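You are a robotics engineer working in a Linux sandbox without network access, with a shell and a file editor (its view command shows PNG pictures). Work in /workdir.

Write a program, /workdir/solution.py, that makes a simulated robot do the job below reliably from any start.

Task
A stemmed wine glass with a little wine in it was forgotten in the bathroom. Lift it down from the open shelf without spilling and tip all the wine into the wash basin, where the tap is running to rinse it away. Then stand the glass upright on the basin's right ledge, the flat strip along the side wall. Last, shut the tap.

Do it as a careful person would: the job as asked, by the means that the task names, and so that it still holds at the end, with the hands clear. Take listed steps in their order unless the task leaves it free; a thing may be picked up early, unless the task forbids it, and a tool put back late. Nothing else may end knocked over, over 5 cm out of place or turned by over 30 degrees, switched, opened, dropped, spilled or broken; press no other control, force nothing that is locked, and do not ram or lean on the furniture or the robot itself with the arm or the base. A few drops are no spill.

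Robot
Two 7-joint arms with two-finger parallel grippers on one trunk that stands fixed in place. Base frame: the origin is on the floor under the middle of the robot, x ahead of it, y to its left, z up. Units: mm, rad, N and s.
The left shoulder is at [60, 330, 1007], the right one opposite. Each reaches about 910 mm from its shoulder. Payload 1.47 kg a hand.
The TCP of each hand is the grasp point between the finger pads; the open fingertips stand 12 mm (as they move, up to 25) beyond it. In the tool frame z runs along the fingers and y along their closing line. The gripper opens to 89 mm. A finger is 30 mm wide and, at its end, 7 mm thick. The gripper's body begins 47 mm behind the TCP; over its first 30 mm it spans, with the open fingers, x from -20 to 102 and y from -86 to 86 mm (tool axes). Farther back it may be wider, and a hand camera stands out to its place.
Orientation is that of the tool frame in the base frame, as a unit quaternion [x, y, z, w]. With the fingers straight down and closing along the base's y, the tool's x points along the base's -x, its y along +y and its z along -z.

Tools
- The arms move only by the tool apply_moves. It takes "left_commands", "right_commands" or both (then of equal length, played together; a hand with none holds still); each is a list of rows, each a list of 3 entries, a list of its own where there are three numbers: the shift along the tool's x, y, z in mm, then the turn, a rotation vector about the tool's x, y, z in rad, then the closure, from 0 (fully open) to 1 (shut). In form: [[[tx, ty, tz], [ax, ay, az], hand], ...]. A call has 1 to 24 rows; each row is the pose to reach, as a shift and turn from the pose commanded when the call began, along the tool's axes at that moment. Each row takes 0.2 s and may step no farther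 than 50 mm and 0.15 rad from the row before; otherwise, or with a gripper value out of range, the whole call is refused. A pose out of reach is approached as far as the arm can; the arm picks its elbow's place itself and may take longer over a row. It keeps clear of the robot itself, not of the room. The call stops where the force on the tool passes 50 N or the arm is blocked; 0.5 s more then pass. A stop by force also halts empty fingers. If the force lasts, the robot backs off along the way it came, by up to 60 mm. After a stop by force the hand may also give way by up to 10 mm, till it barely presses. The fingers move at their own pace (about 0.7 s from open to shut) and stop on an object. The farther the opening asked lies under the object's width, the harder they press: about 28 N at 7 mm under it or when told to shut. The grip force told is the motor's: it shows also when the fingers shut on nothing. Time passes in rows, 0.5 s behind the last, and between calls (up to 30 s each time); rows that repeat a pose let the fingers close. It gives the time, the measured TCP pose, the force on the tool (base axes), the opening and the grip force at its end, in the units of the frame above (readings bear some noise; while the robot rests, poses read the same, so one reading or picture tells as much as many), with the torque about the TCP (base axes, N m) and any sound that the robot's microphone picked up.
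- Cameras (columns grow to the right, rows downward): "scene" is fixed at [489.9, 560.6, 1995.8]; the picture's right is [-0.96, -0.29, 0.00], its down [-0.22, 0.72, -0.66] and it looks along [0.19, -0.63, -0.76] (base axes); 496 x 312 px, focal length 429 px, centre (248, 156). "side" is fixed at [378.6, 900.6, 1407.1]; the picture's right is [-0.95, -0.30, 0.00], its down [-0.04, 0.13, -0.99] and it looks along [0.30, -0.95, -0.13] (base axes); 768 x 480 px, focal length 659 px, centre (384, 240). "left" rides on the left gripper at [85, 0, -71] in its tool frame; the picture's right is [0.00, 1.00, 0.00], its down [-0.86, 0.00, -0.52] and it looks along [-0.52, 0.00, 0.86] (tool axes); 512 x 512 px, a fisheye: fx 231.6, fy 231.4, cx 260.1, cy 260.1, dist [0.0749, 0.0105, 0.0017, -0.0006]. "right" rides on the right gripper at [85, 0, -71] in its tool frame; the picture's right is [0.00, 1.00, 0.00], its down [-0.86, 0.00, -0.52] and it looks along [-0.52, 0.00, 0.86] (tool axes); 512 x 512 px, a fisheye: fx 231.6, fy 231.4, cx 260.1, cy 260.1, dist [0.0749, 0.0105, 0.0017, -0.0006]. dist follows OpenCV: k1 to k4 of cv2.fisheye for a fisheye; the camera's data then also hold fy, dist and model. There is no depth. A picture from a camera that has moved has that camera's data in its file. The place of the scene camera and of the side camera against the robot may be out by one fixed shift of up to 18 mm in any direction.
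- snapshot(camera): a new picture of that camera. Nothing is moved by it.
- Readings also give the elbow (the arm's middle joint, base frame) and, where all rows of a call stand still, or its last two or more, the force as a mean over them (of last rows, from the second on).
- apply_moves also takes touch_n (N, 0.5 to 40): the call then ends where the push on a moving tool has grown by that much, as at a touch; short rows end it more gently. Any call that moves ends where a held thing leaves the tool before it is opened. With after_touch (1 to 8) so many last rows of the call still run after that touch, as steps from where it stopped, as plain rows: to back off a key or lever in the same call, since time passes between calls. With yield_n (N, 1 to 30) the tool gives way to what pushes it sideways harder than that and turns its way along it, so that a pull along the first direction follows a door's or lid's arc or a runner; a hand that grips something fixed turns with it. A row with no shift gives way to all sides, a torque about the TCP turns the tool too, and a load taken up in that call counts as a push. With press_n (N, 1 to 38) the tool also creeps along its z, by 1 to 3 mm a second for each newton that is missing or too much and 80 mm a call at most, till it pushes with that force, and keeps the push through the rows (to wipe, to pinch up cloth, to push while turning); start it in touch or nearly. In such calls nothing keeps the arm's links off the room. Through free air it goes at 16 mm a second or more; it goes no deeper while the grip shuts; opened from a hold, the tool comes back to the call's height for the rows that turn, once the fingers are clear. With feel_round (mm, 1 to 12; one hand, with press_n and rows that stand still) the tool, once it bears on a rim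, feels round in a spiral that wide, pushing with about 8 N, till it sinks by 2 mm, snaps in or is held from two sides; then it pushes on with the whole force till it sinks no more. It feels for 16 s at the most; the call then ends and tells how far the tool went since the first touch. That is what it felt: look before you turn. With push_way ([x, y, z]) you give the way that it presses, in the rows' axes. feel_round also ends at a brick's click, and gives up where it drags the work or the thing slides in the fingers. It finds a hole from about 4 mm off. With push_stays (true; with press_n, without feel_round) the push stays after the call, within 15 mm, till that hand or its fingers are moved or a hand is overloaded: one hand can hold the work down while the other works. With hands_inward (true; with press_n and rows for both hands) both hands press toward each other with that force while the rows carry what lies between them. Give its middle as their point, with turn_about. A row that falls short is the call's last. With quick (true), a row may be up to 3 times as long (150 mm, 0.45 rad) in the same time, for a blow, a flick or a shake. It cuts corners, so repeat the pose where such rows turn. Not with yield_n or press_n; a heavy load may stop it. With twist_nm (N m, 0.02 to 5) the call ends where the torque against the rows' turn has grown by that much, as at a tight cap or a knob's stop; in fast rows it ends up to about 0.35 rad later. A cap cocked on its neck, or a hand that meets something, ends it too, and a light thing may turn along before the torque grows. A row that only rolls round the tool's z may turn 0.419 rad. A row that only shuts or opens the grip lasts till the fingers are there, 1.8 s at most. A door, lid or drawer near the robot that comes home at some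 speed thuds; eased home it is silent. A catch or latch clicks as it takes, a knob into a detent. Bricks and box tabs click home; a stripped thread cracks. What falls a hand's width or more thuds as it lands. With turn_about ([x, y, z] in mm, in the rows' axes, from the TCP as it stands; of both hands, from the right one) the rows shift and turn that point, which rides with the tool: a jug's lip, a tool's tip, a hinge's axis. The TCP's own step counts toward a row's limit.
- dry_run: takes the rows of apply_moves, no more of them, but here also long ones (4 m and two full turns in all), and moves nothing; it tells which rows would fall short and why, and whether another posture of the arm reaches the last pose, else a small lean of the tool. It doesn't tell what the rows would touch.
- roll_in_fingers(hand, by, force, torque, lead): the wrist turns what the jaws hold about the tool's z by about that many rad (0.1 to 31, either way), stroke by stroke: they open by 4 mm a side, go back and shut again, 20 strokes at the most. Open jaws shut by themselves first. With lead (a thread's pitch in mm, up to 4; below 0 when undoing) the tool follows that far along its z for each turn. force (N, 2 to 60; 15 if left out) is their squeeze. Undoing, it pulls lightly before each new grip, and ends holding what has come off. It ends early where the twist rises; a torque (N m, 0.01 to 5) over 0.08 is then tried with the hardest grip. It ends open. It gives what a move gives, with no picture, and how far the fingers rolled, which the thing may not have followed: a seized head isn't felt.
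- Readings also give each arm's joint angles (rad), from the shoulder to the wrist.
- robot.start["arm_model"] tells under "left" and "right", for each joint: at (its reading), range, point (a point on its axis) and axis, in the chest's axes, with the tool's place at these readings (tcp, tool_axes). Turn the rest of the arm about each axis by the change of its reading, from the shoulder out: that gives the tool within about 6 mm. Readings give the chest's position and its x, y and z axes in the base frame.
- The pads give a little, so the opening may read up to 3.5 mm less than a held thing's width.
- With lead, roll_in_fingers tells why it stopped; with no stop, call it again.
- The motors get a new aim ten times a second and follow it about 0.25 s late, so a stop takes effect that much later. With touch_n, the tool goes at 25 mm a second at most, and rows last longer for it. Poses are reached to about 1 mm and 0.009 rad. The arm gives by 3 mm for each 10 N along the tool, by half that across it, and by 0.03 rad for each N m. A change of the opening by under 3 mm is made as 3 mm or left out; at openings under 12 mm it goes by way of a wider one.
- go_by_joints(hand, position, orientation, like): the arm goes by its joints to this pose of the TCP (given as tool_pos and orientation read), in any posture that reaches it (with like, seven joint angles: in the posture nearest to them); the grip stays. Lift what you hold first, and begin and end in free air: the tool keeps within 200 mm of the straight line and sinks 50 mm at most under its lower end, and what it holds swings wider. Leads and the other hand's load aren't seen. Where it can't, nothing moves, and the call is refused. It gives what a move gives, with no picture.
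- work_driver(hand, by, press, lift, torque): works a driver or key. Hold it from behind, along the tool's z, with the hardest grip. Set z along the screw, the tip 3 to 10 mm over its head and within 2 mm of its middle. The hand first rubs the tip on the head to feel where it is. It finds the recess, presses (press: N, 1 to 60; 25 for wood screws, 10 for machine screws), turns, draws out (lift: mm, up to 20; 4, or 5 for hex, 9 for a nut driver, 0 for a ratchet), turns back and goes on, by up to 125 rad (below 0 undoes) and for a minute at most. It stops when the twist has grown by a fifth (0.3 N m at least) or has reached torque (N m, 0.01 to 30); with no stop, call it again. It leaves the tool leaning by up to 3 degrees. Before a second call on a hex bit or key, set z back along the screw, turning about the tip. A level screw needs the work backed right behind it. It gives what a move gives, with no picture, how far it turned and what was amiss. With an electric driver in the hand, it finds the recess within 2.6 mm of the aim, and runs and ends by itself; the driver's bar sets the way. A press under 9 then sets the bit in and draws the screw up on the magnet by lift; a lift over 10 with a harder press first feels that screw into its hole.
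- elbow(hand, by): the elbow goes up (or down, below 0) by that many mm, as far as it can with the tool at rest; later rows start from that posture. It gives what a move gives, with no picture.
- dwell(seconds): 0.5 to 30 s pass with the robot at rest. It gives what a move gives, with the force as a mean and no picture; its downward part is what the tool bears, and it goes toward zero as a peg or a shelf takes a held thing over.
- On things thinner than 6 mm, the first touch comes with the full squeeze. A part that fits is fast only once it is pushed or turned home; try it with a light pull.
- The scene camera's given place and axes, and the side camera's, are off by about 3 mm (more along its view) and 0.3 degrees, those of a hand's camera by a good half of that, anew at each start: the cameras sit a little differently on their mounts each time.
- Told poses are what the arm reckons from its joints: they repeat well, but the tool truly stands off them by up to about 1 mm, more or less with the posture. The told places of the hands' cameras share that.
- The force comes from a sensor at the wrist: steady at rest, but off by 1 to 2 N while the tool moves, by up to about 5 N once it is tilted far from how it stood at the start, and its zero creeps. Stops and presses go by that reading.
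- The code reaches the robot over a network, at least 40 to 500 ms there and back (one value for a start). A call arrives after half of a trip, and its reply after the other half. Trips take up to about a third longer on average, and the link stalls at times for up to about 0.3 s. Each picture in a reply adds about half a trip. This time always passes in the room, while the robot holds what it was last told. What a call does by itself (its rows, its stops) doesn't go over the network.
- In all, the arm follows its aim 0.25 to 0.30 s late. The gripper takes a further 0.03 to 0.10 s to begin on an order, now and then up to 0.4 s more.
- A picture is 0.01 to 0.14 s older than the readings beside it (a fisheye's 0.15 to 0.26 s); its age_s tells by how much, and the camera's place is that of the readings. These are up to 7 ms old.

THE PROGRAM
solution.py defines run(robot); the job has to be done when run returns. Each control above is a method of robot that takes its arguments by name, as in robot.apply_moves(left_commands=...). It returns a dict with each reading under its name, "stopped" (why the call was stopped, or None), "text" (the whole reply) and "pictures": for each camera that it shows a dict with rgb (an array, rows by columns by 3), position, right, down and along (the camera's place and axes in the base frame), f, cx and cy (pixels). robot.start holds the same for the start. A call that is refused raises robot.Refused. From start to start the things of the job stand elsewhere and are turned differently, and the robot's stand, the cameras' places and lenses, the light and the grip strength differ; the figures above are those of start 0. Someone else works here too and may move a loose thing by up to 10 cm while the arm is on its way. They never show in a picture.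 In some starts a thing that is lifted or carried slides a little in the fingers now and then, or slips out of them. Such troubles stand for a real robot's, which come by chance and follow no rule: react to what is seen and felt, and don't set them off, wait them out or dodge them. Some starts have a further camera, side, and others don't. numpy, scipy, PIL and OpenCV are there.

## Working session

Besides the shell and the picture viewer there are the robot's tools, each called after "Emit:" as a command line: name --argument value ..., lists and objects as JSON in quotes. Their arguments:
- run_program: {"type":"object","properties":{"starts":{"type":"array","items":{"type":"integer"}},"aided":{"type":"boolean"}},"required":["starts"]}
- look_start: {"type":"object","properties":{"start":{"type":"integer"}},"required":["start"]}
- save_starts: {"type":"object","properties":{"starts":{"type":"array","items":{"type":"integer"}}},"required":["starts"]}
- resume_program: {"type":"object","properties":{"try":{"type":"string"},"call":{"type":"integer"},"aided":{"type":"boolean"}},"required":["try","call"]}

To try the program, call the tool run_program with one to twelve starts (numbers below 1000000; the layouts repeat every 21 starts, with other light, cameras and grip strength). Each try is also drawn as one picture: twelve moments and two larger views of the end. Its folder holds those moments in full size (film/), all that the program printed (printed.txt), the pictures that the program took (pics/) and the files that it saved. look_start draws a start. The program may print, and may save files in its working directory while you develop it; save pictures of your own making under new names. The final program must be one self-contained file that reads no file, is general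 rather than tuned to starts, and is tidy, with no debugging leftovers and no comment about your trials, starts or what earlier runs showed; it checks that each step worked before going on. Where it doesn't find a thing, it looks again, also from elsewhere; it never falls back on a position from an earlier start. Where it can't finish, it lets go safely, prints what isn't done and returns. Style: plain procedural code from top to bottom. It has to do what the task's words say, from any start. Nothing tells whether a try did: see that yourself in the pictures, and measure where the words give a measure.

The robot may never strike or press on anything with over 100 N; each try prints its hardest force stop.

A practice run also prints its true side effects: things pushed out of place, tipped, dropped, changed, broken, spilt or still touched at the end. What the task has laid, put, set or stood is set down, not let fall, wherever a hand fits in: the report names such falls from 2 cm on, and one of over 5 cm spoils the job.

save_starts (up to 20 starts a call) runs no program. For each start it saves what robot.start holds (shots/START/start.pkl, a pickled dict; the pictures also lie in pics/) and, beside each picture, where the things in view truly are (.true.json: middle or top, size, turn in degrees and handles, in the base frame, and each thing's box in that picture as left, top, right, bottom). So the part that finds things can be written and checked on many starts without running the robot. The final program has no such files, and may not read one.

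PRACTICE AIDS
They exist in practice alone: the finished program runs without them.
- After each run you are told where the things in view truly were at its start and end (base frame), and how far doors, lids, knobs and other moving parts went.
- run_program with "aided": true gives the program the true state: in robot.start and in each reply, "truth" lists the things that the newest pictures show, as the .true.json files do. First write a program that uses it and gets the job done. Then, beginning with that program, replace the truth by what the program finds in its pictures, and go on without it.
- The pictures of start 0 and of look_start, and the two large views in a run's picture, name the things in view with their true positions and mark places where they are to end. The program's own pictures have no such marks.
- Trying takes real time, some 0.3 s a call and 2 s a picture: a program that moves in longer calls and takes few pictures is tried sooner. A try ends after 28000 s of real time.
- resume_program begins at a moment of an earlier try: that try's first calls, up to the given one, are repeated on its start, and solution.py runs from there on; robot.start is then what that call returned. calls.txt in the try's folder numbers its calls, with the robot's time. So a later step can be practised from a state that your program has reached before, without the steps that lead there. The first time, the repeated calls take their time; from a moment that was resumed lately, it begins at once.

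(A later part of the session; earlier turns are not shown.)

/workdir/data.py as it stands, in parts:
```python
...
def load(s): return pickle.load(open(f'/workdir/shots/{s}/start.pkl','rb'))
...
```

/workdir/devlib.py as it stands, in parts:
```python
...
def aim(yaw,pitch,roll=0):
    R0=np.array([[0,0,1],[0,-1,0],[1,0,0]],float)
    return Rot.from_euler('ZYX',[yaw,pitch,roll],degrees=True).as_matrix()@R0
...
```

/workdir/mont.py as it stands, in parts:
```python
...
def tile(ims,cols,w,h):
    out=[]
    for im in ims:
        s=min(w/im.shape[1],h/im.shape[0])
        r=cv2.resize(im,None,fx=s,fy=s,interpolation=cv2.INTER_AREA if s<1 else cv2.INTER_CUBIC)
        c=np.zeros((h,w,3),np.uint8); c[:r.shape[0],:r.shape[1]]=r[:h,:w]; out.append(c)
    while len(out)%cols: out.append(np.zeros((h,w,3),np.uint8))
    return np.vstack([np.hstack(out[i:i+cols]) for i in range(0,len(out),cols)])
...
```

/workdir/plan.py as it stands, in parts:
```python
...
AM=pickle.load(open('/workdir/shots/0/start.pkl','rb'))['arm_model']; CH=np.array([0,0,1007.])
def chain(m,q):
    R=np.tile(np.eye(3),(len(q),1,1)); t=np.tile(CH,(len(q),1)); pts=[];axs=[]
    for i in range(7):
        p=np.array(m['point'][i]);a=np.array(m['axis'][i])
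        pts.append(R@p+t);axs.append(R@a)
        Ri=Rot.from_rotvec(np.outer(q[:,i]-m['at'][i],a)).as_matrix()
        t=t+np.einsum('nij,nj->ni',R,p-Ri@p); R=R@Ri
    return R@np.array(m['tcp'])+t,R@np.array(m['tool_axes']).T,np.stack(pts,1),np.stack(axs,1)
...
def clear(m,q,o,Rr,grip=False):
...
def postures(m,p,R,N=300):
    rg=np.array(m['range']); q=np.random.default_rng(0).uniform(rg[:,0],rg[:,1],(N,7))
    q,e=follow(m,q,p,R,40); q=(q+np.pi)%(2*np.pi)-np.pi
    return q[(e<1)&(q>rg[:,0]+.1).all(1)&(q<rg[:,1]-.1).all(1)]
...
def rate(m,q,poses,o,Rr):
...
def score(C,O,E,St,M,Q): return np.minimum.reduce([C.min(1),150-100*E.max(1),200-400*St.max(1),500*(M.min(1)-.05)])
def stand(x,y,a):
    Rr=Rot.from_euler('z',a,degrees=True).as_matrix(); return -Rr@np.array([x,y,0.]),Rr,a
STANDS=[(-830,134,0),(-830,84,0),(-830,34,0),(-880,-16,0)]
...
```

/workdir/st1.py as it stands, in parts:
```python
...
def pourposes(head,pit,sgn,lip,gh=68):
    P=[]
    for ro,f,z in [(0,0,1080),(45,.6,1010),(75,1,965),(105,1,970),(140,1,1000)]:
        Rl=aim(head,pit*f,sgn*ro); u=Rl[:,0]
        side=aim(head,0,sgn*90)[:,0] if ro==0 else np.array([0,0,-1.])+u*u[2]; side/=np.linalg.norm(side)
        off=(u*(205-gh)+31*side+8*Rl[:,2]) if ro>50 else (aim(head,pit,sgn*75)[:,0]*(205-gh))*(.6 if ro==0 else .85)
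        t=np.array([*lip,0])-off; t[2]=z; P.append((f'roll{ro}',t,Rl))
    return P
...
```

```bash
cd /workdir; export OMP_NUM_THREADS=1; cat > st5.py <<'E'
from plan import *
from st1 import pourposes
from multiprocessing import Pool
import itertools
def robust(q,s,rad=.25):
    near=np.abs(q[:,None]-q).max(2)<rad
    return np.where(near,s,1e3).min(1)
def path(st,g,head,pit,sgn,lip):
    o,Rr,a=st; W=lambda p:o+Rr@np.array(p,float); psi=np.interp(g[1],[300,360],[0,28]); gh=68
    R=aim(psi,0); d=R[:,2]; G=np.array([g[0],g[1],1211+gh])-8*d
    pp=pourposes(head,pit,sgn,lip)
    P=[('off',G-230*d,R),('grasp',G,R),('out',G-190*d+[0,0,10],R)]+pp
    P=[(n,W(p),Rr@R) for n,p,R in P]
    return [p[0] for p in P],[p[1:] for p in P]
def job(x):
    S,g=x; st=stand(*S); m=AM['left']; names,poses=path(st,g,10,25,1,(-215,20)); q=postures(m,*poses[0],400)
    if not len(q): return x,None
    res=rate(m,q,poses,*st[:2]); s=score(*res); rs=robust(q,s); i=rs.argmax(); C,O=res[0][i],res[1][i]
    return x,round(s.max()),round(rs.max()),q[i].round(2).tolist(),res[5][i,1].round(2).tolist(),names[C.argmin()],NAMES[O[C.argmin()]],round(C.min())
if __name__=='__main__':
    for r in Pool(2).map(job,list(itertools.product(STANDS,[(10,170),(25,265),(25,310),(25,359),(-10,359)]))): print(*r)
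E
time python3 st5.py; cat tab2.py | head -30
```

```text
((-830, 134, 0), (10, 170)) 127 126 [1.34, -0.15, -0.63, 1.91, -1.9, 0.76, 1.89] [0.66, 0.73, -0.57, 0.91, -1.13, 0.22, 1.5] grasp cab 135
((-830, 134, 0), (25, 265)) 120 120 [0.43, -0.23, -0.03, 1.99, -2.0, 0.45, 2.04] [0.27, 0.61, -0.08, 0.99, -1.63, 0.2, 1.68] grasp cab 120
((-830, 134, 0), (25, 310)) 117 116 [0.65, -0.26, -0.23, 2.03, -1.97, 0.56, 1.97] [0.38, 0.57, -0.34, 1.05, -1.56, 0.17, 1.75] grasp mirror 117
((-830, 134, 0), (25, 359)) 126 126 [0.51, 0.07, 0.17, 1.72, -1.68, 1.17, 1.81] [0.25, 0.61, 0.05, 0.99, -1.64, 0.78, 1.62] grasp cab 126
((-830, 134, 0), (-10, 359)) 150 150 [0.01, -0.03, 0.7, 1.83, -1.64, 1.2, 1.82] [-0.07, 0.5, 0.58, 1.24, -1.9, 0.96, 1.68] grasp mirror 154
((-830, 84, 0), (10, 170)) 133 131 [0.59, -0.21, -0.05, 1.99, -1.92, 0.58, 1.97] [0.38, 0.59, -0.12, 1.01, -1.61, 0.28, 1.68] grasp cab 135
((-830, 84, 0), (25, 265)) 120 120 [-0.06, -0.28, 0.28, 2.0, -2.15, 0.25, 2.25] [-0.02, 0.57, 0.28, 1.05, -1.87, 0.22, 1.73] grasp cab 120
((-830, 84, 0), (25, 310)) 122 120 [0.18, -0.29, 0.06, 2.04, -2.06, 0.36, 2.1] [0.1, 0.52, -0.01, 1.09, -1.8, 0.18, 1.81] grasp mirror 120
((-830, 84, 0), (25, 359)) 126 126 [-0.33, -0.05, 0.87, 1.83, -1.67, 1.03, 1.84] [-0.23, 0.64, 0.78, 1.1, -2.02, 0.92, 1.6] grasp cab 126
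((-830, 84, 0), (-10, 359)) 150 150 [-0.09, -0.17, 0.64, 1.94, -1.61, 1.02, 1.84] [-0.17, 0.44, 0.54, 1.31, -1.89, 0.85, 1.72] grasp mirror 156
((-830, 34, 0), (10, 170)) 135 135 [0.21, -0.28, 0.16, 2.04, -1.99, 0.4, 2.07] [0.15, 0.53, 0.12, 1.1, -1.82, 0.26, 1.77] grasp cab 135
((-830, 34, 0), (25, 265)) 120 108 [-0.19, -0.31, 0.29, 1.97, -2.44, 0.13, 2.53] [-0.11, 0.55, 0.28, 1.07, -1.94, 0.13, 1.8] grasp cab 120
((-830, 34, 0), (25, 310)) 125 117 [-0.17, -0.32, 0.24, 2.01, -2.29, 0.18, 2.37] [-0.12, 0.52, 0.21, 1.1, -1.94, 0.15, 1.84] grasp mirror 122
((-830, 34, 0), (25, 359)) 126 125 [-0.42, -0.17, 0.79, 1.91, -1.65, 0.84, 1.87] [-0.33, 0.6, 0.75, 1.15, -2.01, 0.82, 1.63] grasp cab 126
((-830, 34, 0), (-10, 359)) 150 150 [-0.22, -0.28, 0.61, 2.02, -1.61, 0.84, 1.87] [-0.28, 0.4, 0.55, 1.35, -1.91, 0.75, 1.75] grasp mirror 157
((-880, -16, 0), (10, 170)) 110 109 [-0.46, -0.2, 0.62, 1.87, -2.23, 0.19, 2.36] [-0.17, 0.82, 0.71, 0.82, -1.9, 0.34, 1.4] grasp disp 121
((-880, -16, 0), (25, 265)) 93 61 [1.51, -0.64, -1.14, 1.97, -2.29, 0.52, 1.74] [2.71, -1.03, -1.88, 0.8, -2.09, 0.37, 1.08] grasp disp 72
((-880, -16, 0), (25, 310)) 86 80 [0.78, -0.07, -0.53, 2.1, 0.64, -0.58, -0.59] [0.2, 0.78, -0.37, 0.98, 0.12, -0.15, 0.14] grasp mirror 81
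((-880, -16, 0), (25, 359)) 105 105 [1.24, -0.03, -0.93, 1.81, -1.81, 0.82, 1.87] [0.25, 0.84, -0.63, 0.76, -0.91, 0.32, 1.36] grasp cab 124
((-880, -16, 0), (-10, 359)) 138 137 [0.87, -0.15, -0.49, 1.93, -1.83, 0.9, 1.87] [0.33, 0.63, -0.59, 1.05, -1.3, 0.31, 1.64] grasp mirror 152
import json,glob,pickle,numpy as np,collections
D=collections.defaultdict(list)
for s in range(21):
    T={}
    for f in glob.glob(f'shots/{s}/pics/*.true.json')+glob.glob(f'shots/{s+21}/pics/*.true.json'):
        for t in json.load(open(f))['things']: T[t['name']]=t
    t=T['basin tap']; a=np.radians(T['wash basin']['yaw']+90); o=np.array(t['pivot'][:2]+[0])
    R=np.array([[np.cos(a),-np.sin(a),0],[np.sin(a),np.cos(a),0],[0,0,1]])
    for n,t in T.items():
        c=t.get('centre',t.get('top'))
        D[n].append((s,(R.T@(np.array(c)-o)).round().astype(int).tolist(),t.get('size'),t.get('yaw')))
    D['robot'].append((s,(R.T@(-o)).round().astype(int).tolist(),None,np.degrees(a)))
for n,l in D.items():
    P=np.array([x[1] for x in l]); print(n,len(l),P.min(0),P.max(0),l[0][2],sorted(set(x[3] for x in l if x[3] is not None))[:8])
for n in ['wine glass','contact lens case','robot','foam hand wash pump']:
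    print(n,[(x[0],x[1][:2]) for x in D[n]])
real	0m10.263s
user	0m18.571s
sys	0m0.216s
```

```bash
cd /workdir; export OMP_NUM_THREADS=1; cat > st6.py <<'E'
from plan import *
import st5,st3,time
from st5 import robust
from multiprocessing import Pool
m=AM['left']
POST=[]
for S,g in [(STANDS[0],(25,310)),(STANDS[3],(25,310))]:
    st=stand(*S); names,poses=st5.path(st,g,10,25,1,(-215,20)); poses=poses+poses[-2:2:-1]; q=postures(m,*poses[0],300); res=rate(m,q,poses,*st[:2]); s=score(*res); s-=20*(q[:,5]<0); POST.append((st,res[5][robust(q,s).argmax(),-1]))
def left(H,hl,verbose=False):
    RL=aim(hl,0); poses=[(np.array(H)-8*RL[:,2],RL),(np.array(H)-110*RL[:,2],RL)]
    q=postures(m,*poses[0],200); out=[]
    if not len(q): return [-99]
    for st,now in POST:
        s=score(*rate(m,q,poses,*st[:2])); c=np.full(len(q),1e3); tilt=np.zeros(len(q))
        for f in np.linspace(.1,1,10):
            qq=now+(q-now)*f; c=np.minimum(c,clear(m,qq,*st[:2],True)[0]); tilt=np.maximum(tilt,np.degrees(np.arccos(np.clip(chain(m,qq)[1][:,2,0],-1,1))))
        t=robust(q,np.minimum.reduce([s,c,250-3*tilt])); i=t.argmax(); out.append(round(t[i]))
        if verbose: print(now.round(2),q[i].round(2),s[i].round(),c[i].round(),tilt[i].round())
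    return out
def job(x):
    H,hl,gap=x
    l=left(H,hl)
    if min(l)<50: return x,l,[-99]
    return x,l,st3.job((H,hl+gap,-45,-170,(-200,-140,980,-15)))[1]
if __name__=='__main__':
    g=np.random.default_rng(2); ri=lambda a,b,s=10:int(g.integers(a//s,b//s+1)*s)
    X=[((ri(420,600),ri(-20,200),ri(1150,1320)),ri(-105,-75,5),130) for i in range(400)]
    t=time.time();R=Pool(2).map(job,X,4); R.sort(key=lambda r:-min(r[1]+r[2]))
    for r in R[:20]: print(r)
    for r in R[:3]: left(*r[0][:2],True)
    print(time.time()-t)
E
timeout 560 python3 st6.py
```

```text
(((490, 140, 1290), -85, 130), [104, 86], [89, 79])
(((480, 110, 1290), -80, 130), [100, 100], [78, 78])
(((440, 130, 1320), -90, 130), [126, 87], [81, 76])
(((450, 90, 1290), -85, 130), [103, 88], [90, 76])
(((460, 110, 1310), -90, 130), [90, 103], [91, 76])
(((490, 110, 1300), -90, 130), [90, 94], [82, 76])
(((500, 160, 1280), -85, 130), [82, 73], [91, 79])
(((560, 170, 1300), -80, 130), [101, 81], [70, 69])
(((490, 140, 1320), -80, 130), [123, 107], [69, 69])
(((420, 50, 1290), -100, 130), [68, 90], [89, 76])
(((600, 180, 1310), -75, 130), [68, 66], [65, 69])
(((530, 190, 1300), -75, 130), [98, 96], [75, 65])
(((440, 100, 1270), -85, 130), [93, 65], [91, 65])
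(((530, 90, 1290), -85, 130), [87, 83], [64, 67])
(((570, 200, 1300), -75, 130), [93, 97], [75, 64])
(((510, 70, 1290), -90, 130), [88, 87], [91, 64])
(((550, 120, 1290), -80, 130), [89, 80], [64, 66])
(((450, 100, 1320), -75, 130), [124, 113], [91, 63])
(((450, 150, 1260), -85, 130), [96, 63], [87, 77])
(((420, 150, 1260), -90, 130), [94, 63], [90, 76])
[ 0.97  0.28 -0.08  1.94 -1.87  1.17  2.29] [ 2.14 -0.98 -1.36  1.37 -2.78 -0.99  1.92] 104.0 104.0 13.0
[ 2.43 -0.34 -1.76  2.2  -2.29  1.2   2.27] [-1.03  0.76  1.51  1.42 -2.37 -1.1   1.65] 92.0 108.0 37.0
[ 0.97  0.28 -0.08  1.94 -1.87  1.17  2.29] [ 2.05 -0.96 -1.27  1.55 -2.78 -0.79  1.93] 107.0 106.0 11.0
[ 2.43 -0.34 -1.76  2.2  -2.29  1.2   2.27] [-1.17  0.7   1.61  1.62 -2.26 -0.94  1.56] 106.0 100.0 38.0
[ 0.97  0.28 -0.08  1.94 -1.87  1.17  2.29] [ 2.07 -0.88 -1.34  1.42 -2.62 -1.05  1.89] 132.0 126.0 8.0
[ 2.43 -0.34 -1.76  2.2  -2.29  1.2   2.27] [-1.08  0.85  1.78  1.43 -2.58 -1.07  1.86] 143.0 89.0 37.0
111.89916682243347
```

```bash
cd /workdir; export OMP_NUM_THREADS=1; cat > st7.py <<'E'
from plan import *
import st5,time,itertools
from st5 import robust
from multiprocessing import Pool
m=AM['right']; st=stand(-880,184,-45); o,Rr,a=st; W=lambda *p:o+Rr@np.array(p,float)
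def job(x):
    out=[]
    for g in [(10,200),(25,265),(25,359)]:
        names,poses=st5.path(st,g,*x); q=postures(m,*poses[0],250)
        res=rate(m,q,poses,*st[:2]); s=score(*res); rs=robust(q,s); i=rs.argmax(); C,O=res[0][i],res[1][i]
        out.append((round(rs.max()),q[i].round(1).tolist(),names[C.argmin()],NAMES[O[C.argmin()]]))
    return x,out
def down(hd,pit,gh):
    S=aim(a+hd,pit); L=W(-170,-302,838+gh)
    poses=[(W(-200,-140,1020),aim(a-15,pit)),(L-10*S[:,2]+[0,0,50],S),(L-10*S[:,2],S),(L-70*S[:,2],S),(L-90*S[:,2]+Rr@[0,60,100],S)]
    q=postures(m,*poses[0],300); res=rate(m,q,poses,o,Rr); s=score(*res); rs=robust(q,s); i=rs.argmax(); C,O=res[0][i],res[1][i]
    print(hd,pit,round(rs.max()),q[i].round(1).tolist(),C.argmin(),NAMES[O[C.argmin()]])
if __name__=='__main__':
    for r in Pool(2).map(job,[(10,25,1,(-215,20)),(10,25,-1,(-215,20)),(0,25,1,(-215,-20)),(30,25,1,(-215,20)),(-20,25,-1,(-215,60)),(10,40,1,(-215,20))]): print(*r)
    for hd in(-60,-45,-30,-20):
        for pit in (0,5): down(hd,pit,68)
E
timeout 560 python3 st7.py
```

```text
(10, 25, 1, (-215, 20)) [(6, [-2.4, 0.3, 2.8, 2.3, 1.3, -1.3, -1.2], 'roll140', 'cord'), (19, [1.5, 1.6, -2.2, 2.3, 1.5, 0.5, -0.2], 'roll45', 'mast'), (26, [-1.8, -1.5, 0.8, 2.4, 2.2, 1.0, -1.0], 'roll45', 'mast')]
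(10, 25, -1, (-215, 20)) [(14, [-1.3, -1.2, 0.9, 2.5, 0.9, 0.0, -0.1], 'roll75', 'cord'), (14, [-0.5, -0.1, 0.8, 2.1, 1.5, -1.1, -1.1], 'roll75', 'cord'), (14, [-0.5, -0.5, 0.2, 2.5, 0.1, -0.5, 0.1], 'roll75', 'cord')]
(0, 25, 1, (-215, -20)) [(30, [-2.4, 0.3, 2.8, 2.3, 1.3, -1.3, -1.2], 'roll140', 'cord'), (23, [-2.5, 0.1, 2.9, 2.0, 1.4, -1.2, -1.2], 'roll140', 'cord'), (65, [-1.8, -1.5, 0.8, 2.4, 2.2, 1.0, -1.0], 'roll45', 'mast')]
(30, 25, 1, (-215, 20)) [(-10, [-1.2, -0.9, 0.9, 2.1, 2.5, -0.3, -1.8], 'roll45', 'mast'), (-36, [-1.3, -0.8, 1.2, 2.0, 2.2, -0.5, -1.4], 'roll45', 'mast'), (-7, [-1.0, -0.7, 0.7, 2.2, 2.3, 0.2, -1.9], 'roll0', 'mast')]
(-20, 25, -1, (-215, 60)) [(14, [-0.5, -0.8, 0.3, 2.4, -1.5, 0.5, 1.8], 'roll45', 'mast'), (-11, [1.7, 0.9, -2.0, 1.9, 2.6, -0.4, -1.9], 'roll75', 'mast'), (-33, [-1.4, -1.0, 0.8, 2.3, 2.1, 0.5, -1.4], 'roll75', 'mast')]
(10, 40, 1, (-215, 20)) [(-1, [-2.4, 0.3, 2.8, 2.3, 1.3, -1.3, -1.2], 'roll140', 'cord'), (16, [-1.3, -0.8, 1.2, 2.0, 2.2, -0.5, -1.4], 'roll45', 'mast'), (18, [-1.8, -1.5, 0.8, 2.4, 2.2, 1.0, -1.0], 'roll45', 'mast')]
-60 0 -207 [1.3, -0.2, -2.4, 3.0, -0.1, -1.6, -0.1] 3 front
-60 5 -18 [-2.9, -0.8, 1.6, 3.0, -0.3, -1.5, 0.8] 2 front
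-45 0 -176 [1.3, -0.2, -2.4, 3.0, -0.1, -1.6, -0.1] 2 front
-45 5 -22 [0.2, 0.6, -1.6, 3.0, -0.3, -1.5, 0.6] 2 front
-30 0 -70 [-2.5, 0.8, 1.4, 3.0, -0.0, -1.5, -0.8] 2 front
-30 5 -39 [0.9, -0.1, -2.1, 3.0, -0.1, -1.4, -0.0] 2 front
-20 0 -33 [0.6, -1.6, -1.5, 3.0, 0.1, -1.5, -1.6] 2 front
-20 5 9 [0.7, -1.7, -1.3, 3.0, 0.3, -1.6, -1.8] 1 cord
```

```bash
cd /workdir; export OMP_NUM_THREADS=1; cat > st8.py <<'E'
from plan import *
import st5,time,itertools
from st5 import robust
from multiprocessing import Pool
m=AM['right']; st=stand(-880,184,-45); o,Rr,a=st; W=lambda *p:o+Rr@np.array(p,float)
def job(x):
    names,poses=st5.path(st,(25,300),*x); poses=poses[3:]; names=names[3:]; q=postures(m,*poses[0],200)
    if not len(q): return x,-99
    res=rate(m,q,poses,*st[:2]); s=score(*res); rs=robust(q,s); i=rs.argmax(); C,O=res[0][i],res[1][i]
    return x,round(rs.max()),q[i].round(1).tolist(),names[C.argmin()],NAMES[O[C.argmin()]]
def down(x):
    hd,pit,lx=x; gh=68
    S=aim(a+hd,pit); L=W(lx,-302,838+gh)
    poses=[(L-50*S[:,2]+[0,0,70],S),(L-10*S[:,2]+[0,0,30],S),(L-10*S[:,2],S),(L-70*S[:,2],S),(L-70*S[:,2]+Rr@[0,0,100],S)]
    q=postures(m,*poses[0],300)
    if not len(q): return x,-99
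    res=rate(m,q,poses,o,Rr); s=score(*res); rs=robust(q,s); i=rs.argmax(); C,O=res[0][i],res[1][i]
    return x,round(rs.max()),q[i].round(1).tolist(),C.argmin(),NAMES[O[C.argmin()]],round(C.min()),res[4][i].min().round(2)
if __name__=='__main__':
    print(np.round(m['point']),m['tcp'])
    R=Pool(2).map(down,list(itertools.product(range(-110,-10,10),(0,10),(-190,-150,-110,-70)))); R.sort(key=lambda r:-r[1])
    for r in R[:12]: print(*r)
    g=np.random.default_rng(1); ri=lambda a,b,s=10:int(g.integers(a//s,b//s+1)*s); X=[]
    for i in range(300):
        sg=int(g.choice([-1,1])); X.append((ri(-90,80),ri(10,60),sg,(ri(-240,-190),ri(-120,120))))
    R=Pool(2).map(job,X); R.sort(key=lambda r:-r[1])
    for r in R[:20]: print(*r)
E
timeout 560 python3 st8.py
```

```text
[[  60. -330.    0.]
 [  60. -330.    0.]
 [ -34. -494.  224.]
 [   6. -476.  254.]
 [ 260. -366.  469.]
 [ 260. -366.  469.]
 [ 327. -330.  372.]] [327.1, -329.8, 222.4]
(-60, 10, -190) 101 [1.6, 0.3, -2.7, 2.7, -2.1, 0.8, 2.6] 2 tap 101 0.26
(-80, 10, -190) 84 [-2.5, -1.2, 1.5, 2.6, -0.6, 0.2, 1.9] 2 tap 84 0.31
(-70, 10, -190) 80 [-2.6, -1.4, 1.4, 2.7, -0.7, -0.1, 2.0] 2 front 80 0.29
(-70, 10, -150) 77 [-2.6, -1.3, 1.4, 2.6, -0.7, -0.1, 2.0] 2 tap 77 0.23
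(-80, 10, -150) 76 [0.5, 1.3, -1.6, 2.5, -0.1, 0.2, 1.6] 2 front 76 0.59
(-90, 10, -190) 70 [0.6, 1.3, -1.6, 2.5, -0.1, 0.5, 1.6] 2 tap 75 0.62
(-70, 0, -190) 70 [-1.7, -0.0, 0.8, 2.6, -2.0, 1.3, 2.7] 2 tap 71 0.26
(-60, 10, -150) 69 [-1.7, -0.2, 0.7, 2.6, -2.1, 0.9, 2.6] 2 tap 69 0.32
(-60, 0, -150) 68 [1.5, 0.0, -2.5, 2.6, -2.2, 1.2, 2.7] 2 tap 71 0.23
(-70, 10, -110) 65 [-2.7, -1.3, 1.6, 2.5, -0.1, -0.0, 1.5] 3 front 73 0.18
(-50, 10, -110) 63 [-1.9, -0.1, 0.7, 2.5, -2.4, 0.8, 2.7] 2 tap 64 0.26
(-80, 0, -190) 62 [-2.5, -1.4, 1.6, 2.6, -0.7, 0.3, 2.2] 2 tap 62 0.33
(-80, 50, -1, (-200, -10)) 150 [-0.5, -0.1, 0.4, 2.4, -1.1, 2.0, 2.4] roll45 disp
(-90, 10, -1, (-220, -80)) 150 [-0.1, -0.2, -0.1, 2.5, -1.1, 2.0, 2.4] roll140 tap
(-70, 30, -1, (-190, 10)) 150 [-0.2, -0.2, 0.2, 2.5, -1.2, 1.9, 2.3] roll140 cord
(-60, 20, -1, (-190, 80)) 150 [0.2, -0.2, -0.0, 2.5, -1.3, 1.9, 2.4] roll45 disp
(-80, 30, -1, (-230, -30)) 150 [-0.5, -0.3, 0.5, 2.5, -1.1, 1.9, 2.3] roll105 mast
(-70, 10, -1, (-210, 10)) 150 [0.3, -0.3, -0.2, 2.6, -1.2, 2.0, 2.4] roll105 cord
(-80, 10, -1, (-230, -20)) 150 [0.0, -0.2, -0.0, 2.5, -1.1, 2.0, 2.4] roll75 disp
(-90, 60, -1, (-210, -30)) 150 [-0.5, -0.0, 0.4, 2.3, -1.0, 2.1, 2.4] roll45 disp
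(-70, 40, -1, (-210, 0)) 146 [-0.4, -0.3, 0.5, 2.6, -1.2, 1.8, 2.3] roll105 mast
(-70, 10, -1, (-190, -20)) 143 [0.2, -0.3, -0.3, 2.6, -1.4, 1.9, 2.3] roll105 cord
(-60, 40, -1, (-200, 50)) 139 [-0.4, -0.4, 0.5, 2.6, -1.2, 1.7, 2.3] roll75 mast
(70, 50, 1, (-190, 100)) 137 [1.0, 0.7, -2.4, 2.8, 1.7, 2.1, -2.3] roll105 mast
(-70, 60, -1, (-210, 70)) 134 [-0.6, -0.1, 0.8, 2.4, -1.1, 2.0, 2.4] roll45 disp
(-80, 20, -1, (-190, 40)) 131 [1.1, 0.0, -1.1, 2.3, -1.1, 2.1, 2.4] roll45 disp
(-40, 60, 1, (-210, -90)) 131 [-1.8, -1.5, 1.3, 2.9, -0.1, -0.1, 1.3] roll140 cab
(-80, 50, -1, (-220, -20)) 131 [-0.5, -0.2, 0.5, 2.5, -1.1, 2.0, 2.4] roll140 cord
(-30, 10, 1, (-240, -110)) 130 [-1.7, -1.3, 1.0, 2.7, -2.6, 0.1, -2.7] roll140 mast
(-30, 60, 1, (-210, 20)) 129 [1.6, 1.6, -1.7, 2.8, 0.5, 0.1, 1.0] roll45 mast
(-20, 10, 1, (-210, -80)) 128 [-1.6, -1.1, 1.0, 2.7, -2.8, 0.2, -2.7] roll45 mast
(-20, 40, 1, (-240, -30)) 125 [-1.3, -0.3, 1.4, 2.9, 1.2, -1.1, -0.2] roll45 front
```

```bash
cd /workdir
python3 - <<'E'
import pickle,glob
o,a,sh=pickle.load(open(glob.glob('runs/007*/shots.pkl')[0],'rb'))
t=sh[0][3]; print(type(t), t.keys() if isinstance(t,dict) else '')
for i in (0,16,22,35):
    tt=sh[i][3]; tt=tt if isinstance(tt,list) else tt['things']
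    for x in tt:
        if x['name'] in('wine glass','basin tap') or 'wine' in x['name']: print(sh[i][0],x)
print({k:(v if k!='rgb' else v.shape) for k,v in sh[0][1].items()})
print(sh[30][2]['text'])
E
```

```text
<class 'list'> 
look {'name': 'wine glass', 'centre': [827.0, 177.0, 1313.0], 'size': [81.0, 79.0, 205.0], 'yaw': -15.0, 'tilt': 0, 'foot_top_z': [1211.0, 1416.0], 'handles': [[827.0, 177.0, 1269.0]]}
look {'name': 'basin tap', 'centre': [805.0, -134.0, 1000.0], 'handles': [[750.0, -134.0, 1018.0]], 'moves': 'turns', 'axis': [0.0, 1.0, 0.0], 'pivot': [830.0, -134.0, 982.0], 'now': 12.0, 'shut_open': [0.0, 25.0]}
pour10 {'name': 'wine glass', 'centre': [644.0, -29.0, 967.0], 'size': [81.0, 79.0, 205.0], 'yaw': 34.0, 'tilt': 128, 'foot_top_z': [864.0, 1070.0], 'handles': [[660.0, 3.0, 994.0]]}
pour10 {'name': 'basin tap', 'centre': [805.0, -134.0, 1000.0], 'handles': [[750.0, -134.0, 1018.0]], 'moves': 'turns', 'axis': [0.0, 1.0, 0.0], 'pivot': [830.0, -134.0, 982.0], 'now': 12.0, 'shut_open': [0.0, 25.0]}
hand {'name': 'wine glass', 'centre': [520.0, -1.0, 1232.0], 'size': [81.0, 79.0, 205.0], 'yaw': -104.0, 'tilt': 0, 'foot_top_z': [1129.0, 1335.0], 'handles': [[520.0, -1.0, 1187.0]]}
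hand {'name': 'basin tap', 'centre': [805.0, -134.0, 1000.0], 'handles': [[750.0, -134.0, 1018.0]], 'moves': 'turns', 'axis': [0.0, 1.0, 0.0], 'pivot': [830.0, -134.0, 982.0], 'now': 12.0, 'shut_open': [0.0, 25.0]}
tap3 {'name': 'wine glass', 'centre': [665.0, -401.0, 940.0], 'size': [81.0, 79.0, 205.0], 'yaw': 127.0, 'tilt': 0, 'foot_top_z': [838.0, 1043.0], 'handles': [[665.0, -401.0, 896.0]]}
tap3 {'name': 'basin tap', 'centre': [802.0, -134.0, 995.0], 'handles': [[744.0, -134.0, 1001.0]], 'moves': 'turns', 'axis': [0.0, 1.0, 0.0], 'pivot': [830.0, -134.0, 982.0], 'now': -0.0, 'shut_open': [0.0, 25.0]}
{'position': array([ 501.7,  113.4, 1374.6]), 'right': array([ 0.1794, -0.9838, -0.0017]), 'down': array([-0.5089, -0.0914, -0.856 ]), 'along': array([ 0.842 ,  0.1544, -0.5171]), 'f': 231.6, 'cx': 260.1, 'cy': 260.1, 'fy': 231.4, 'dist': array([ 0.0749,  0.0105,  0.0017, -0.0006]), 'model': 'fisheye', 'age_s': 0.192, 'rgb': (512, 512, 3)}
time_s: 85.7
left_tool_pos: [479.2, 113.0, 1199.9]
left_orientation: [0.579, -0.405, 0.58, 0.406]
left_wrist_force: [-2.2, -0.6, 0.0]
left_mean force: [-2.27, -0.68, 0.05]
left_ft_torque: [0.01, 0.02, 0.4]
left_finger_gap: 39.6
left_grip_force: 0.1
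left_joint angles: [1.838, -1.103, -1.288, 2.002, -2.672, -0.445, 1.653]
left_elbow: [176.0, 562.0, 1152.0]
right_tool_pos: [666.6, -427.2, 914.5]
right_orientation: [0.7, -0.295, 0.603, 0.241]
right_wrist_force: [0.1, -0.4, 0.3]
right_mean force: [0.09, -0.41, -0.19]
right_ft_torque: [0.11, 0.07, 0.12]
right_finger_gap: 39.6
right_grip_force: 0.1
right_joint angles: [-1.962, -1.545, 1.827, 1.794, 2.628, -0.188, -0.974]
right_elbow: [219.0, -78.1, 1001.0]
right joints allow a turn about the tool's z of: [4.363, -3.316]
the right forearm leant on something, up to 18 N
chest position: [-0.0, 0.1, 1007.1]
chest axes: [[1.0, 0.0, 0.0], [0.0, 1.0, 0.0], [0.0, 0.0, 1.0]]
hardest press of base, trunk or arm so far: 54 N
stops so far: 1
```

```bash
cd /workdir; mkdir -p src; cat > src/a_head.py <<'E'
"""Empty the wine glass from the bathroom shelf into the basin, stand it on the right ledge, shut the tap.

Lengths are in mm. Places are in the room's frame, which is found in the pictures: its origin lies on the
floor under the tap's pivot, x points at the wall behind the tap, y to the left and z up.
A pose is a pair: the place of the TCP and a matrix whose columns are the tool's axes.
"""
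from types import SimpleNamespace

import cv2
import numpy as np
from scipy.optimize import least_squares
from scipy.spatial.transform import Rotation

UP = np.array([0.0, 0.0, 1.0])
FAR = 9000.0

# The furniture.
SHELF_Z = 1211.0
BASIN_Z = 838.0
LEDGE_Y = -305.0
POUR_SPOT = (-215.0, 15.0)
LEVER_SPOT = (-79.0, 0.0)
LEVER_SHUT_Z = 1005.0
KEEP_OUT = {
    "basin front": ((-400, -370, 0), (-335, 390, 840)),
    "basin left": ((-400, 240, 0), (FAR, 390, 840)),
    "basin right": ((-400, -370, 0), (FAR, -250, 840)),
    "basin back": ((-70, -370, 0), (FAR, 390, 840)),
    "basin bowl": ((-400, -370, 0), (FAR, 390, 790)),
    "tap and soap pump": ((-135, -100, 0), (FAR, 25, 1030)),
    "counter": ((-630, 390, 0), (FAR, FAR, 840)),
    "soap dispenser": ((-430, 415, 0), (-300, 510, 1030)),
    "make-up mirror": ((-300, 470, 0), (FAR, FAR, 1150)),
    "cabinet": ((-62, -FAR, 1185), (FAR, 415, FAR)),
    "towel box": ((-20, 415, 1340), (FAR, FAR, FAR)),
    "back wall": ((70, -FAR, 0), (FAR, FAR, FAR)),
    "side wall": ((-432, -FAR, 0), (FAR, -362, FAR)),
    "cord": ((-470, -FAR, 985), (-210, -305, 1260)),
    "toothbrush rack": ((-360, -FAR, 1470), (FAR, -295, FAR)),
    "hair dryer": ((-525, -FAR, 1285), (FAR, -385, FAR)),
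    "shower screen": ((-FAR, -FAR, 0), (FAR, -585, FAR)),
}

# The glass and the grips on its stem; heights count from the underside of the foot.
GLASS_HEIGHT = 205.0
RIM_RADIUS = 31.0
HIGH_GRIP = 68.0
LOW_GRIP = 30.0
LOW_GRIP_PITCH = 10.0
STEM_BEYOND_TCP = 8.0
AJAR = 0.55
SHUT = 1.0

# Where the stem goes from the left hand to the right one (base frame), and the hands' headings there.
MEETING_PLACE = np.array([480.0, 120.0, 1300.0])
MEETING_HEADINGS = {"left": -85.0, "right": 45.0}


E
cat > src/b_motion.py <<'E'
# ---------------------------------------------------------------- frames and plain moves

def aim(heading, pitch=0.0, roll=0.0):
    """Tool axes with the camera on top: heading to the left, pitch downward, roll to the right (degrees)."""
    level = np.array([[0.0, 0.0, 1.0], [0.0, -1.0, 0.0], [1.0, 0.0, 0.0]])
    return Rotation.from_euler("ZYX", [heading, pitch, roll], degrees=True).as_matrix() @ level


def room_axes(yaw):
    return Rotation.from_euler("z", yaw, degrees=True).as_matrix()


def to_base(job, pose):
    axes = room_axes(job.yaw)
    return job.origin + axes @ pose[0], axes @ pose[1]


def to_room(job, pose):
    axes = room_axes(job.yaw)
    return axes.T @ (pose[0] - job.origin), axes.T @ pose[1]


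def tool(job, hand):
    place = np.array(job.now[hand + "_tool_pos"], float)
    return to_room(job, (place, Rotation.from_quat(job.now[hand + "_orientation"]).as_matrix()))


def joints(job, hand):
    return np.array(job.now[hand + "_joint angles"], float)


def shifted(pose, back=0.0, up=0.0):
    """The pose drawn back level along its heading, and raised."""
    place, axes = pose
    ahead = axes[:, 2] * [1.0, 1.0, 0.0]
    return place - back * ahead / np.linalg.norm(ahead) + up * UP, axes


def in_steps(poses, step, turn):
    """The way through the poses in steps of at most so many mm and rad, without the first pose."""
    steps = []
    for (place, axes), (next_place, next_axes) in zip(poses, poses[1:]):
        shift = next_place - place
        spin = Rotation.from_matrix(axes.T @ next_axes).as_rotvec()
        count = int(np.ceil(max(1.0, np.linalg.norm(shift) / step, np.linalg.norm(spin) / turn)))
        for share in np.arange(1, count + 1) / count:
            steps.append((place + share * shift, axes @ Rotation.from_rotvec(share * spin).as_matrix()))
    return steps


def play(job, hand, steps, **options):
    place, axes = tool(job, hand)
    rows = [[(axes.T @ (p - place)).tolist(), Rotation.from_matrix(axes.T @ a).as_rotvec().tolist(), job.closure[hand]]
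            for p, a in steps]
    job.now = job.robot.apply_moves(**{hand + "_commands": rows}, **options)


def move(job, hand, *poses, step=30.0, turn=0.1):
    """Go through the poses along straight lines, and make sure that the hand got there."""
    steps = in_steps([tool(job, hand), *poses], step, turn)
    for first in range(0, len(steps), 24):
        part = steps[first:first + 24]
        play(job, hand, part)
        place, axes = tool(job, hand)
        miss = np.linalg.norm(place - part[-1][0])
        twist = Rotation.from_matrix(axes.T @ part[-1][1]).magnitude()
        if miss > 12.0 or twist > 0.045:
            raise RuntimeError(f"the {hand} hand fell {miss:.0f} mm short ({job.now['stopped']})")


def set_fingers(job, hand, closure):
    job.closure[hand] = closure
    job.now = job.robot.apply_moves(**{hand + "_commands": [[[0, 0, 0], [0, 0, 0], closure]]})


def vertical_force(job, hand):
    job.now = job.robot.dwell(seconds=0.5)
    return job.now[hand + "_wrist_force"][2]


def holds_stem(job, hand):
    return 4.0 < job.now[hand + "_finger_gap"] < 13.0 and job.now[hand + "_grip_force"] > 8.0


# ---------------------------------------------------------------- the arms' postures

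def arm_chain(job, hand, angles):
    """For each row of joint angles: the TCP, the tool's axes, and a point and the axis of every joint (base frame)."""
    model = job.robot.start["arm_model"][hand]
    turn = np.tile(np.eye(3), (len(angles), 1, 1))
    shift = np.tile(np.array(job.robot.start["chest position"], float), (len(angles), 1))
    points, axes = [], []
    for point, axis, zero, angle in zip(np.array(model["point"]), np.array(model["axis"]), model["at"], angles.T):
        points.append(turn @ point + shift)
        axes.append(turn @ axis)
        own = Rotation.from_rotvec(np.outer(angle - zero, axis)).as_matrix()
        shift = shift + np.einsum("nij,nj->ni", turn, point - own @ point)
        turn = turn @ own
    tcp = turn @ np.array(model["tcp"]) + shift
    return tcp, turn @ np.array(model["tool_axes"]).T, np.stack(points, 1), np.stack(axes, 1)


def track(job, hand, angles, pose, rounds):
    """Bring each posture to the pose by the least joint motion, as the arm does; also gives the remaining errors."""
    place, axes = to_base(job, pose)
    for done in range(rounds + 1):
        tcp, tool_axes, points, joint_axes = arm_chain(job, hand, angles)
        spin = Rotation.from_matrix(axes @ tool_axes.transpose(0, 2, 1)).as_rotvec()
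        error = np.hstack([place - tcp, 300.0 * spin])
        if done == rounds:
            return angles, np.linalg.norm(error, axis=1)
        slopes = np.concatenate([np.cross(joint_axes, tcp[:, None] - points), 300.0 * joint_axes], 2)
        normal = slopes.transpose(0, 2, 1) @ slopes + 100.0 * np.eye(6)
        change = (slopes @ np.linalg.solve(normal, error[..., None]))[..., 0]
        angles = angles + change / np.maximum(1.0, np.abs(change).max(1, keepdims=True) / 0.4)


def limit_margin(job, hand, angles):
    low, high = np.array(job.robot.start["arm_model"][hand]["range"]).T
    return np.minimum(angles - low, high - angles).min(1)


def postures(job, hand, pose):
    """Many sets of joint angles that all reach the pose."""
    low, high = np.array(job.robot.start["arm_model"][hand]["range"]).T
    angles, error = track(job, hand, np.random.default_rng(0).uniform(low, high, (400, 7)), pose, 40)
    angles = (angles + np.pi) % (2 * np.pi) - np.pi
    return angles[(error < 1.0) & (limit_margin(job, hand, angles) > 0.1)]


def arm_balls(job, hand, angles, with_hand):
    """Centres and radii of balls that cover the arm, and if asked the hand with what it holds."""
    tcp, tool_axes, points, axes = arm_chain(job, hand, angles)
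    shoulder, upper, elbow, wrist = (points[:, k] for k in (1, 2, 3, 5))
    a2, a4, a5, a6 = ((1.0 if hand == "left" else -1.0) * axes[:, k] for k in (1, 3, 4, 5))
    x, y, z = tool_axes.transpose(2, 0, 1)
    balls = [(shoulder - 85 * a2 + 0.35 * (upper - shoulder), 55), (shoulder + 0.65 * (upper - shoulder), 55),
             (elbow - 25 * a4, 55), (elbow + 70 * a4, 52), (wrist + 330 * a5 + 65 * a4, 52), (wrist + 280 * a5, 50),
             (wrist + 200 * a5, 48), (wrist + 140 * a5 + 35 * a6, 45), (wrist + 70 * a5 + 70 * a6, 42),
             (wrist + 60 * a6, 46), (wrist - 15 * a6, 48)]
    if with_hand:
        balls += [(tcp - 190 * z, 45), (tcp - 100 * z, 60), (tcp - 80 * z + 90 * x, 25),
                  (tcp - 60 * z + 55 * y, 30), (tcp - 60 * z - 55 * y, 30), (tcp, 50)]
        if job.carrier == hand:
            balls += [(tcp + 120 * x, 60), (tcp - 60 * x, 40)]
    return np.stack([centre for centre, _ in balls], 1), np.array([radius for _, radius in balls], float)


def clearance(job, hand, angles, with_hand=False):
    """Each posture's distance from the room's furniture and the robot's mast; with the hand, also from the other arm."""
    centres, radii = arm_balls(job, hand, angles, with_hand)
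    low, high = np.array(list(job.keep_out.values()), float).transpose(1, 0, 2)
    places = ((centres - job.origin) @ room_axes(job.yaw))[:, :, None]
    outside = np.maximum(low - places, places - high)
    gaps = (np.linalg.norm(np.maximum(outside, 0.0), axis=3) + np.minimum(outside.max(3), 0.0)).min(2)
    gaps = np.minimum(gaps, np.hypot(centres[..., 0] + 110.0, centres[..., 1]) - 32.0)
    if with_hand:
        other = "left" if hand == "right" else "right"
        other_centres, other_radii = arm_balls(job, other, joints(job, other)[None], True)
        gaps = np.minimum(gaps, (np.linalg.norm(centres[:, :, None] - other_centres[0], axis=3) - other_radii).min(2))
    return (gaps - radii).min(1)


def route_scores(job, hand, angles, route):
    """How well each posture follows the route: its clearance, cut where it lags, swings or nears a joint's limit."""
    scores = np.full(len(angles), 150.0)
    for pose in in_steps(route, 30.0, 0.1):
        after, error = track(job, hand, angles, pose, 3)
        scores = np.minimum.reduce([scores, clearance(job, hand, after), 150.0 - 100.0 * error,
                                    200.0 - 400.0 * np.abs(after - angles).max(1),
                                    500.0 * (limit_margin(job, hand, after) - 0.05)])
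        angles = after
    return scores


def score_from_here(job, hand, route):
    return route_scores(job, hand, joints(job, hand)[None], [tool(job, hand), *route])[0]


def best_posture(job, hand, routes):
    """Of all routes and of all postures at their first poses, the pair that keeps farthest from everything."""
    here = joints(job, hand)
    best = SimpleNamespace(worth=-np.inf, score=-np.inf, angles=None, route=None)
    for route in routes:
        angles = postures(job, hand, route[0])
        if len(angles) == 0:
            continue
        scores = route_scores(job, hand, angles, route)
        alike = np.abs(angles[:, None] - angles).max(2) < 0.25
        scores = np.where(alike, scores, np.inf).min(1)
        for share in np.linspace(0.0, 1.0, 21)[1:]:
            between = here + share * (angles - here)
            scores = np.minimum(scores, clearance(job, hand, between, True) + 60.0 * max(0.0, 1.0 - 5.0 * share))
            if job.carrier == hand:
                scores = np.minimum(scores, 300.0 * (arm_chain(job, hand, between)[1][:, 2, 0] - 0.5))
        worth = np.minimum(scores, 80.0) + 0.1 * scores - 2.0 * np.abs(angles - here).sum(1)
        k = worth.argmax()
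        if worth[k] > best.worth:
            best = SimpleNamespace(worth=worth[k], score=scores[k], angles=angles[k], route=route)
    return best


def swing_to(job, hand, angles):
    """Go to these joint angles in short legs, so that the arm keeps to the way that was checked."""
    here = joints(job, hand)
    legs = int(np.ceil(max(1.0, np.abs(angles - here).max() / 0.9)))
    for leg in range(1, legs + 1):
        between = here + (angles - here) * leg / legs
        tcp, tool_axes, _, _ = arm_chain(job, hand, between[None])
        try:
            job.now = job.robot.go_by_joints(hand=hand, position=tcp[0].tolist(), like=between.tolist(),
                                             orientation=Rotation.from_matrix(tool_axes[0]).as_quat().tolist())
        except job.robot.Refused as refusal:
            if leg == legs:
                raise RuntimeError(f"the {hand} arm can't change its posture ({refusal})")
        if job.now["stopped"]:
            raise RuntimeError(f"the {hand} arm was stopped ({job.now['stopped']})")


def start_route(job, hand, routes):
    """Bring the hand to the first pose of the best route, in a posture that can follow it; gives that route."""
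    for _ in range(3):
        scores = [score_from_here(job, hand, route) for route in routes]
        route = routes[int(np.argmax(scores))]
        near = np.linalg.norm(tool(job, hand)[0] - route[0][0]) < 250.0
        if near and max(scores) > 50.0:
            break
        best = best_posture(job, hand, routes)
        log('plan', hand, 'here', np.round(scores), 'best', round(best.score), best.angles)
        if near and max(scores) > max(15.0, best.score - 15.0):
            break
        if best.score < 15.0:
            raise RuntimeError(f"the {hand} arm has no free way")
        swing_to(job, hand, best.angles)
        log('swung', (joints(job, hand) - best.angles).round(2))
    else:
        raise RuntimeError(f"the {hand} arm doesn't take the posture asked")
    log('route', hand, np.round(scores), 't', job.now['time_s'])
    move(job, hand, route[0])
    return route


E
python3 - <<'E'
import pickle
s=pickle.load(open('/workdir/shots/0/start.pkl','rb')); print([k for k in s]); print(s['chest position'],s['chest axes'])
E
```

```text
['stopped', 'text', 'time_s', 'left_tool_pos', 'left_orientation', 'left_wrist_force', 'left_ft_torque', 'left_finger_gap', 'left_grip_force', 'left_joint angles', 'left_elbow', 'right_tool_pos', 'right_orientation', 'right_wrist_force', 'right_ft_torque', 'right_finger_gap', 'right_grip_force', 'right_joint angles', 'right_elbow', 'chest position', 'chest axes', 'pictures', 'arm_model']
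[-0.0, 0.2, 1007.1] [[1.0, 0.0, 0.0], [0.0, 1.0, 0.0], [0.0, 0.0, 1.0]]
```

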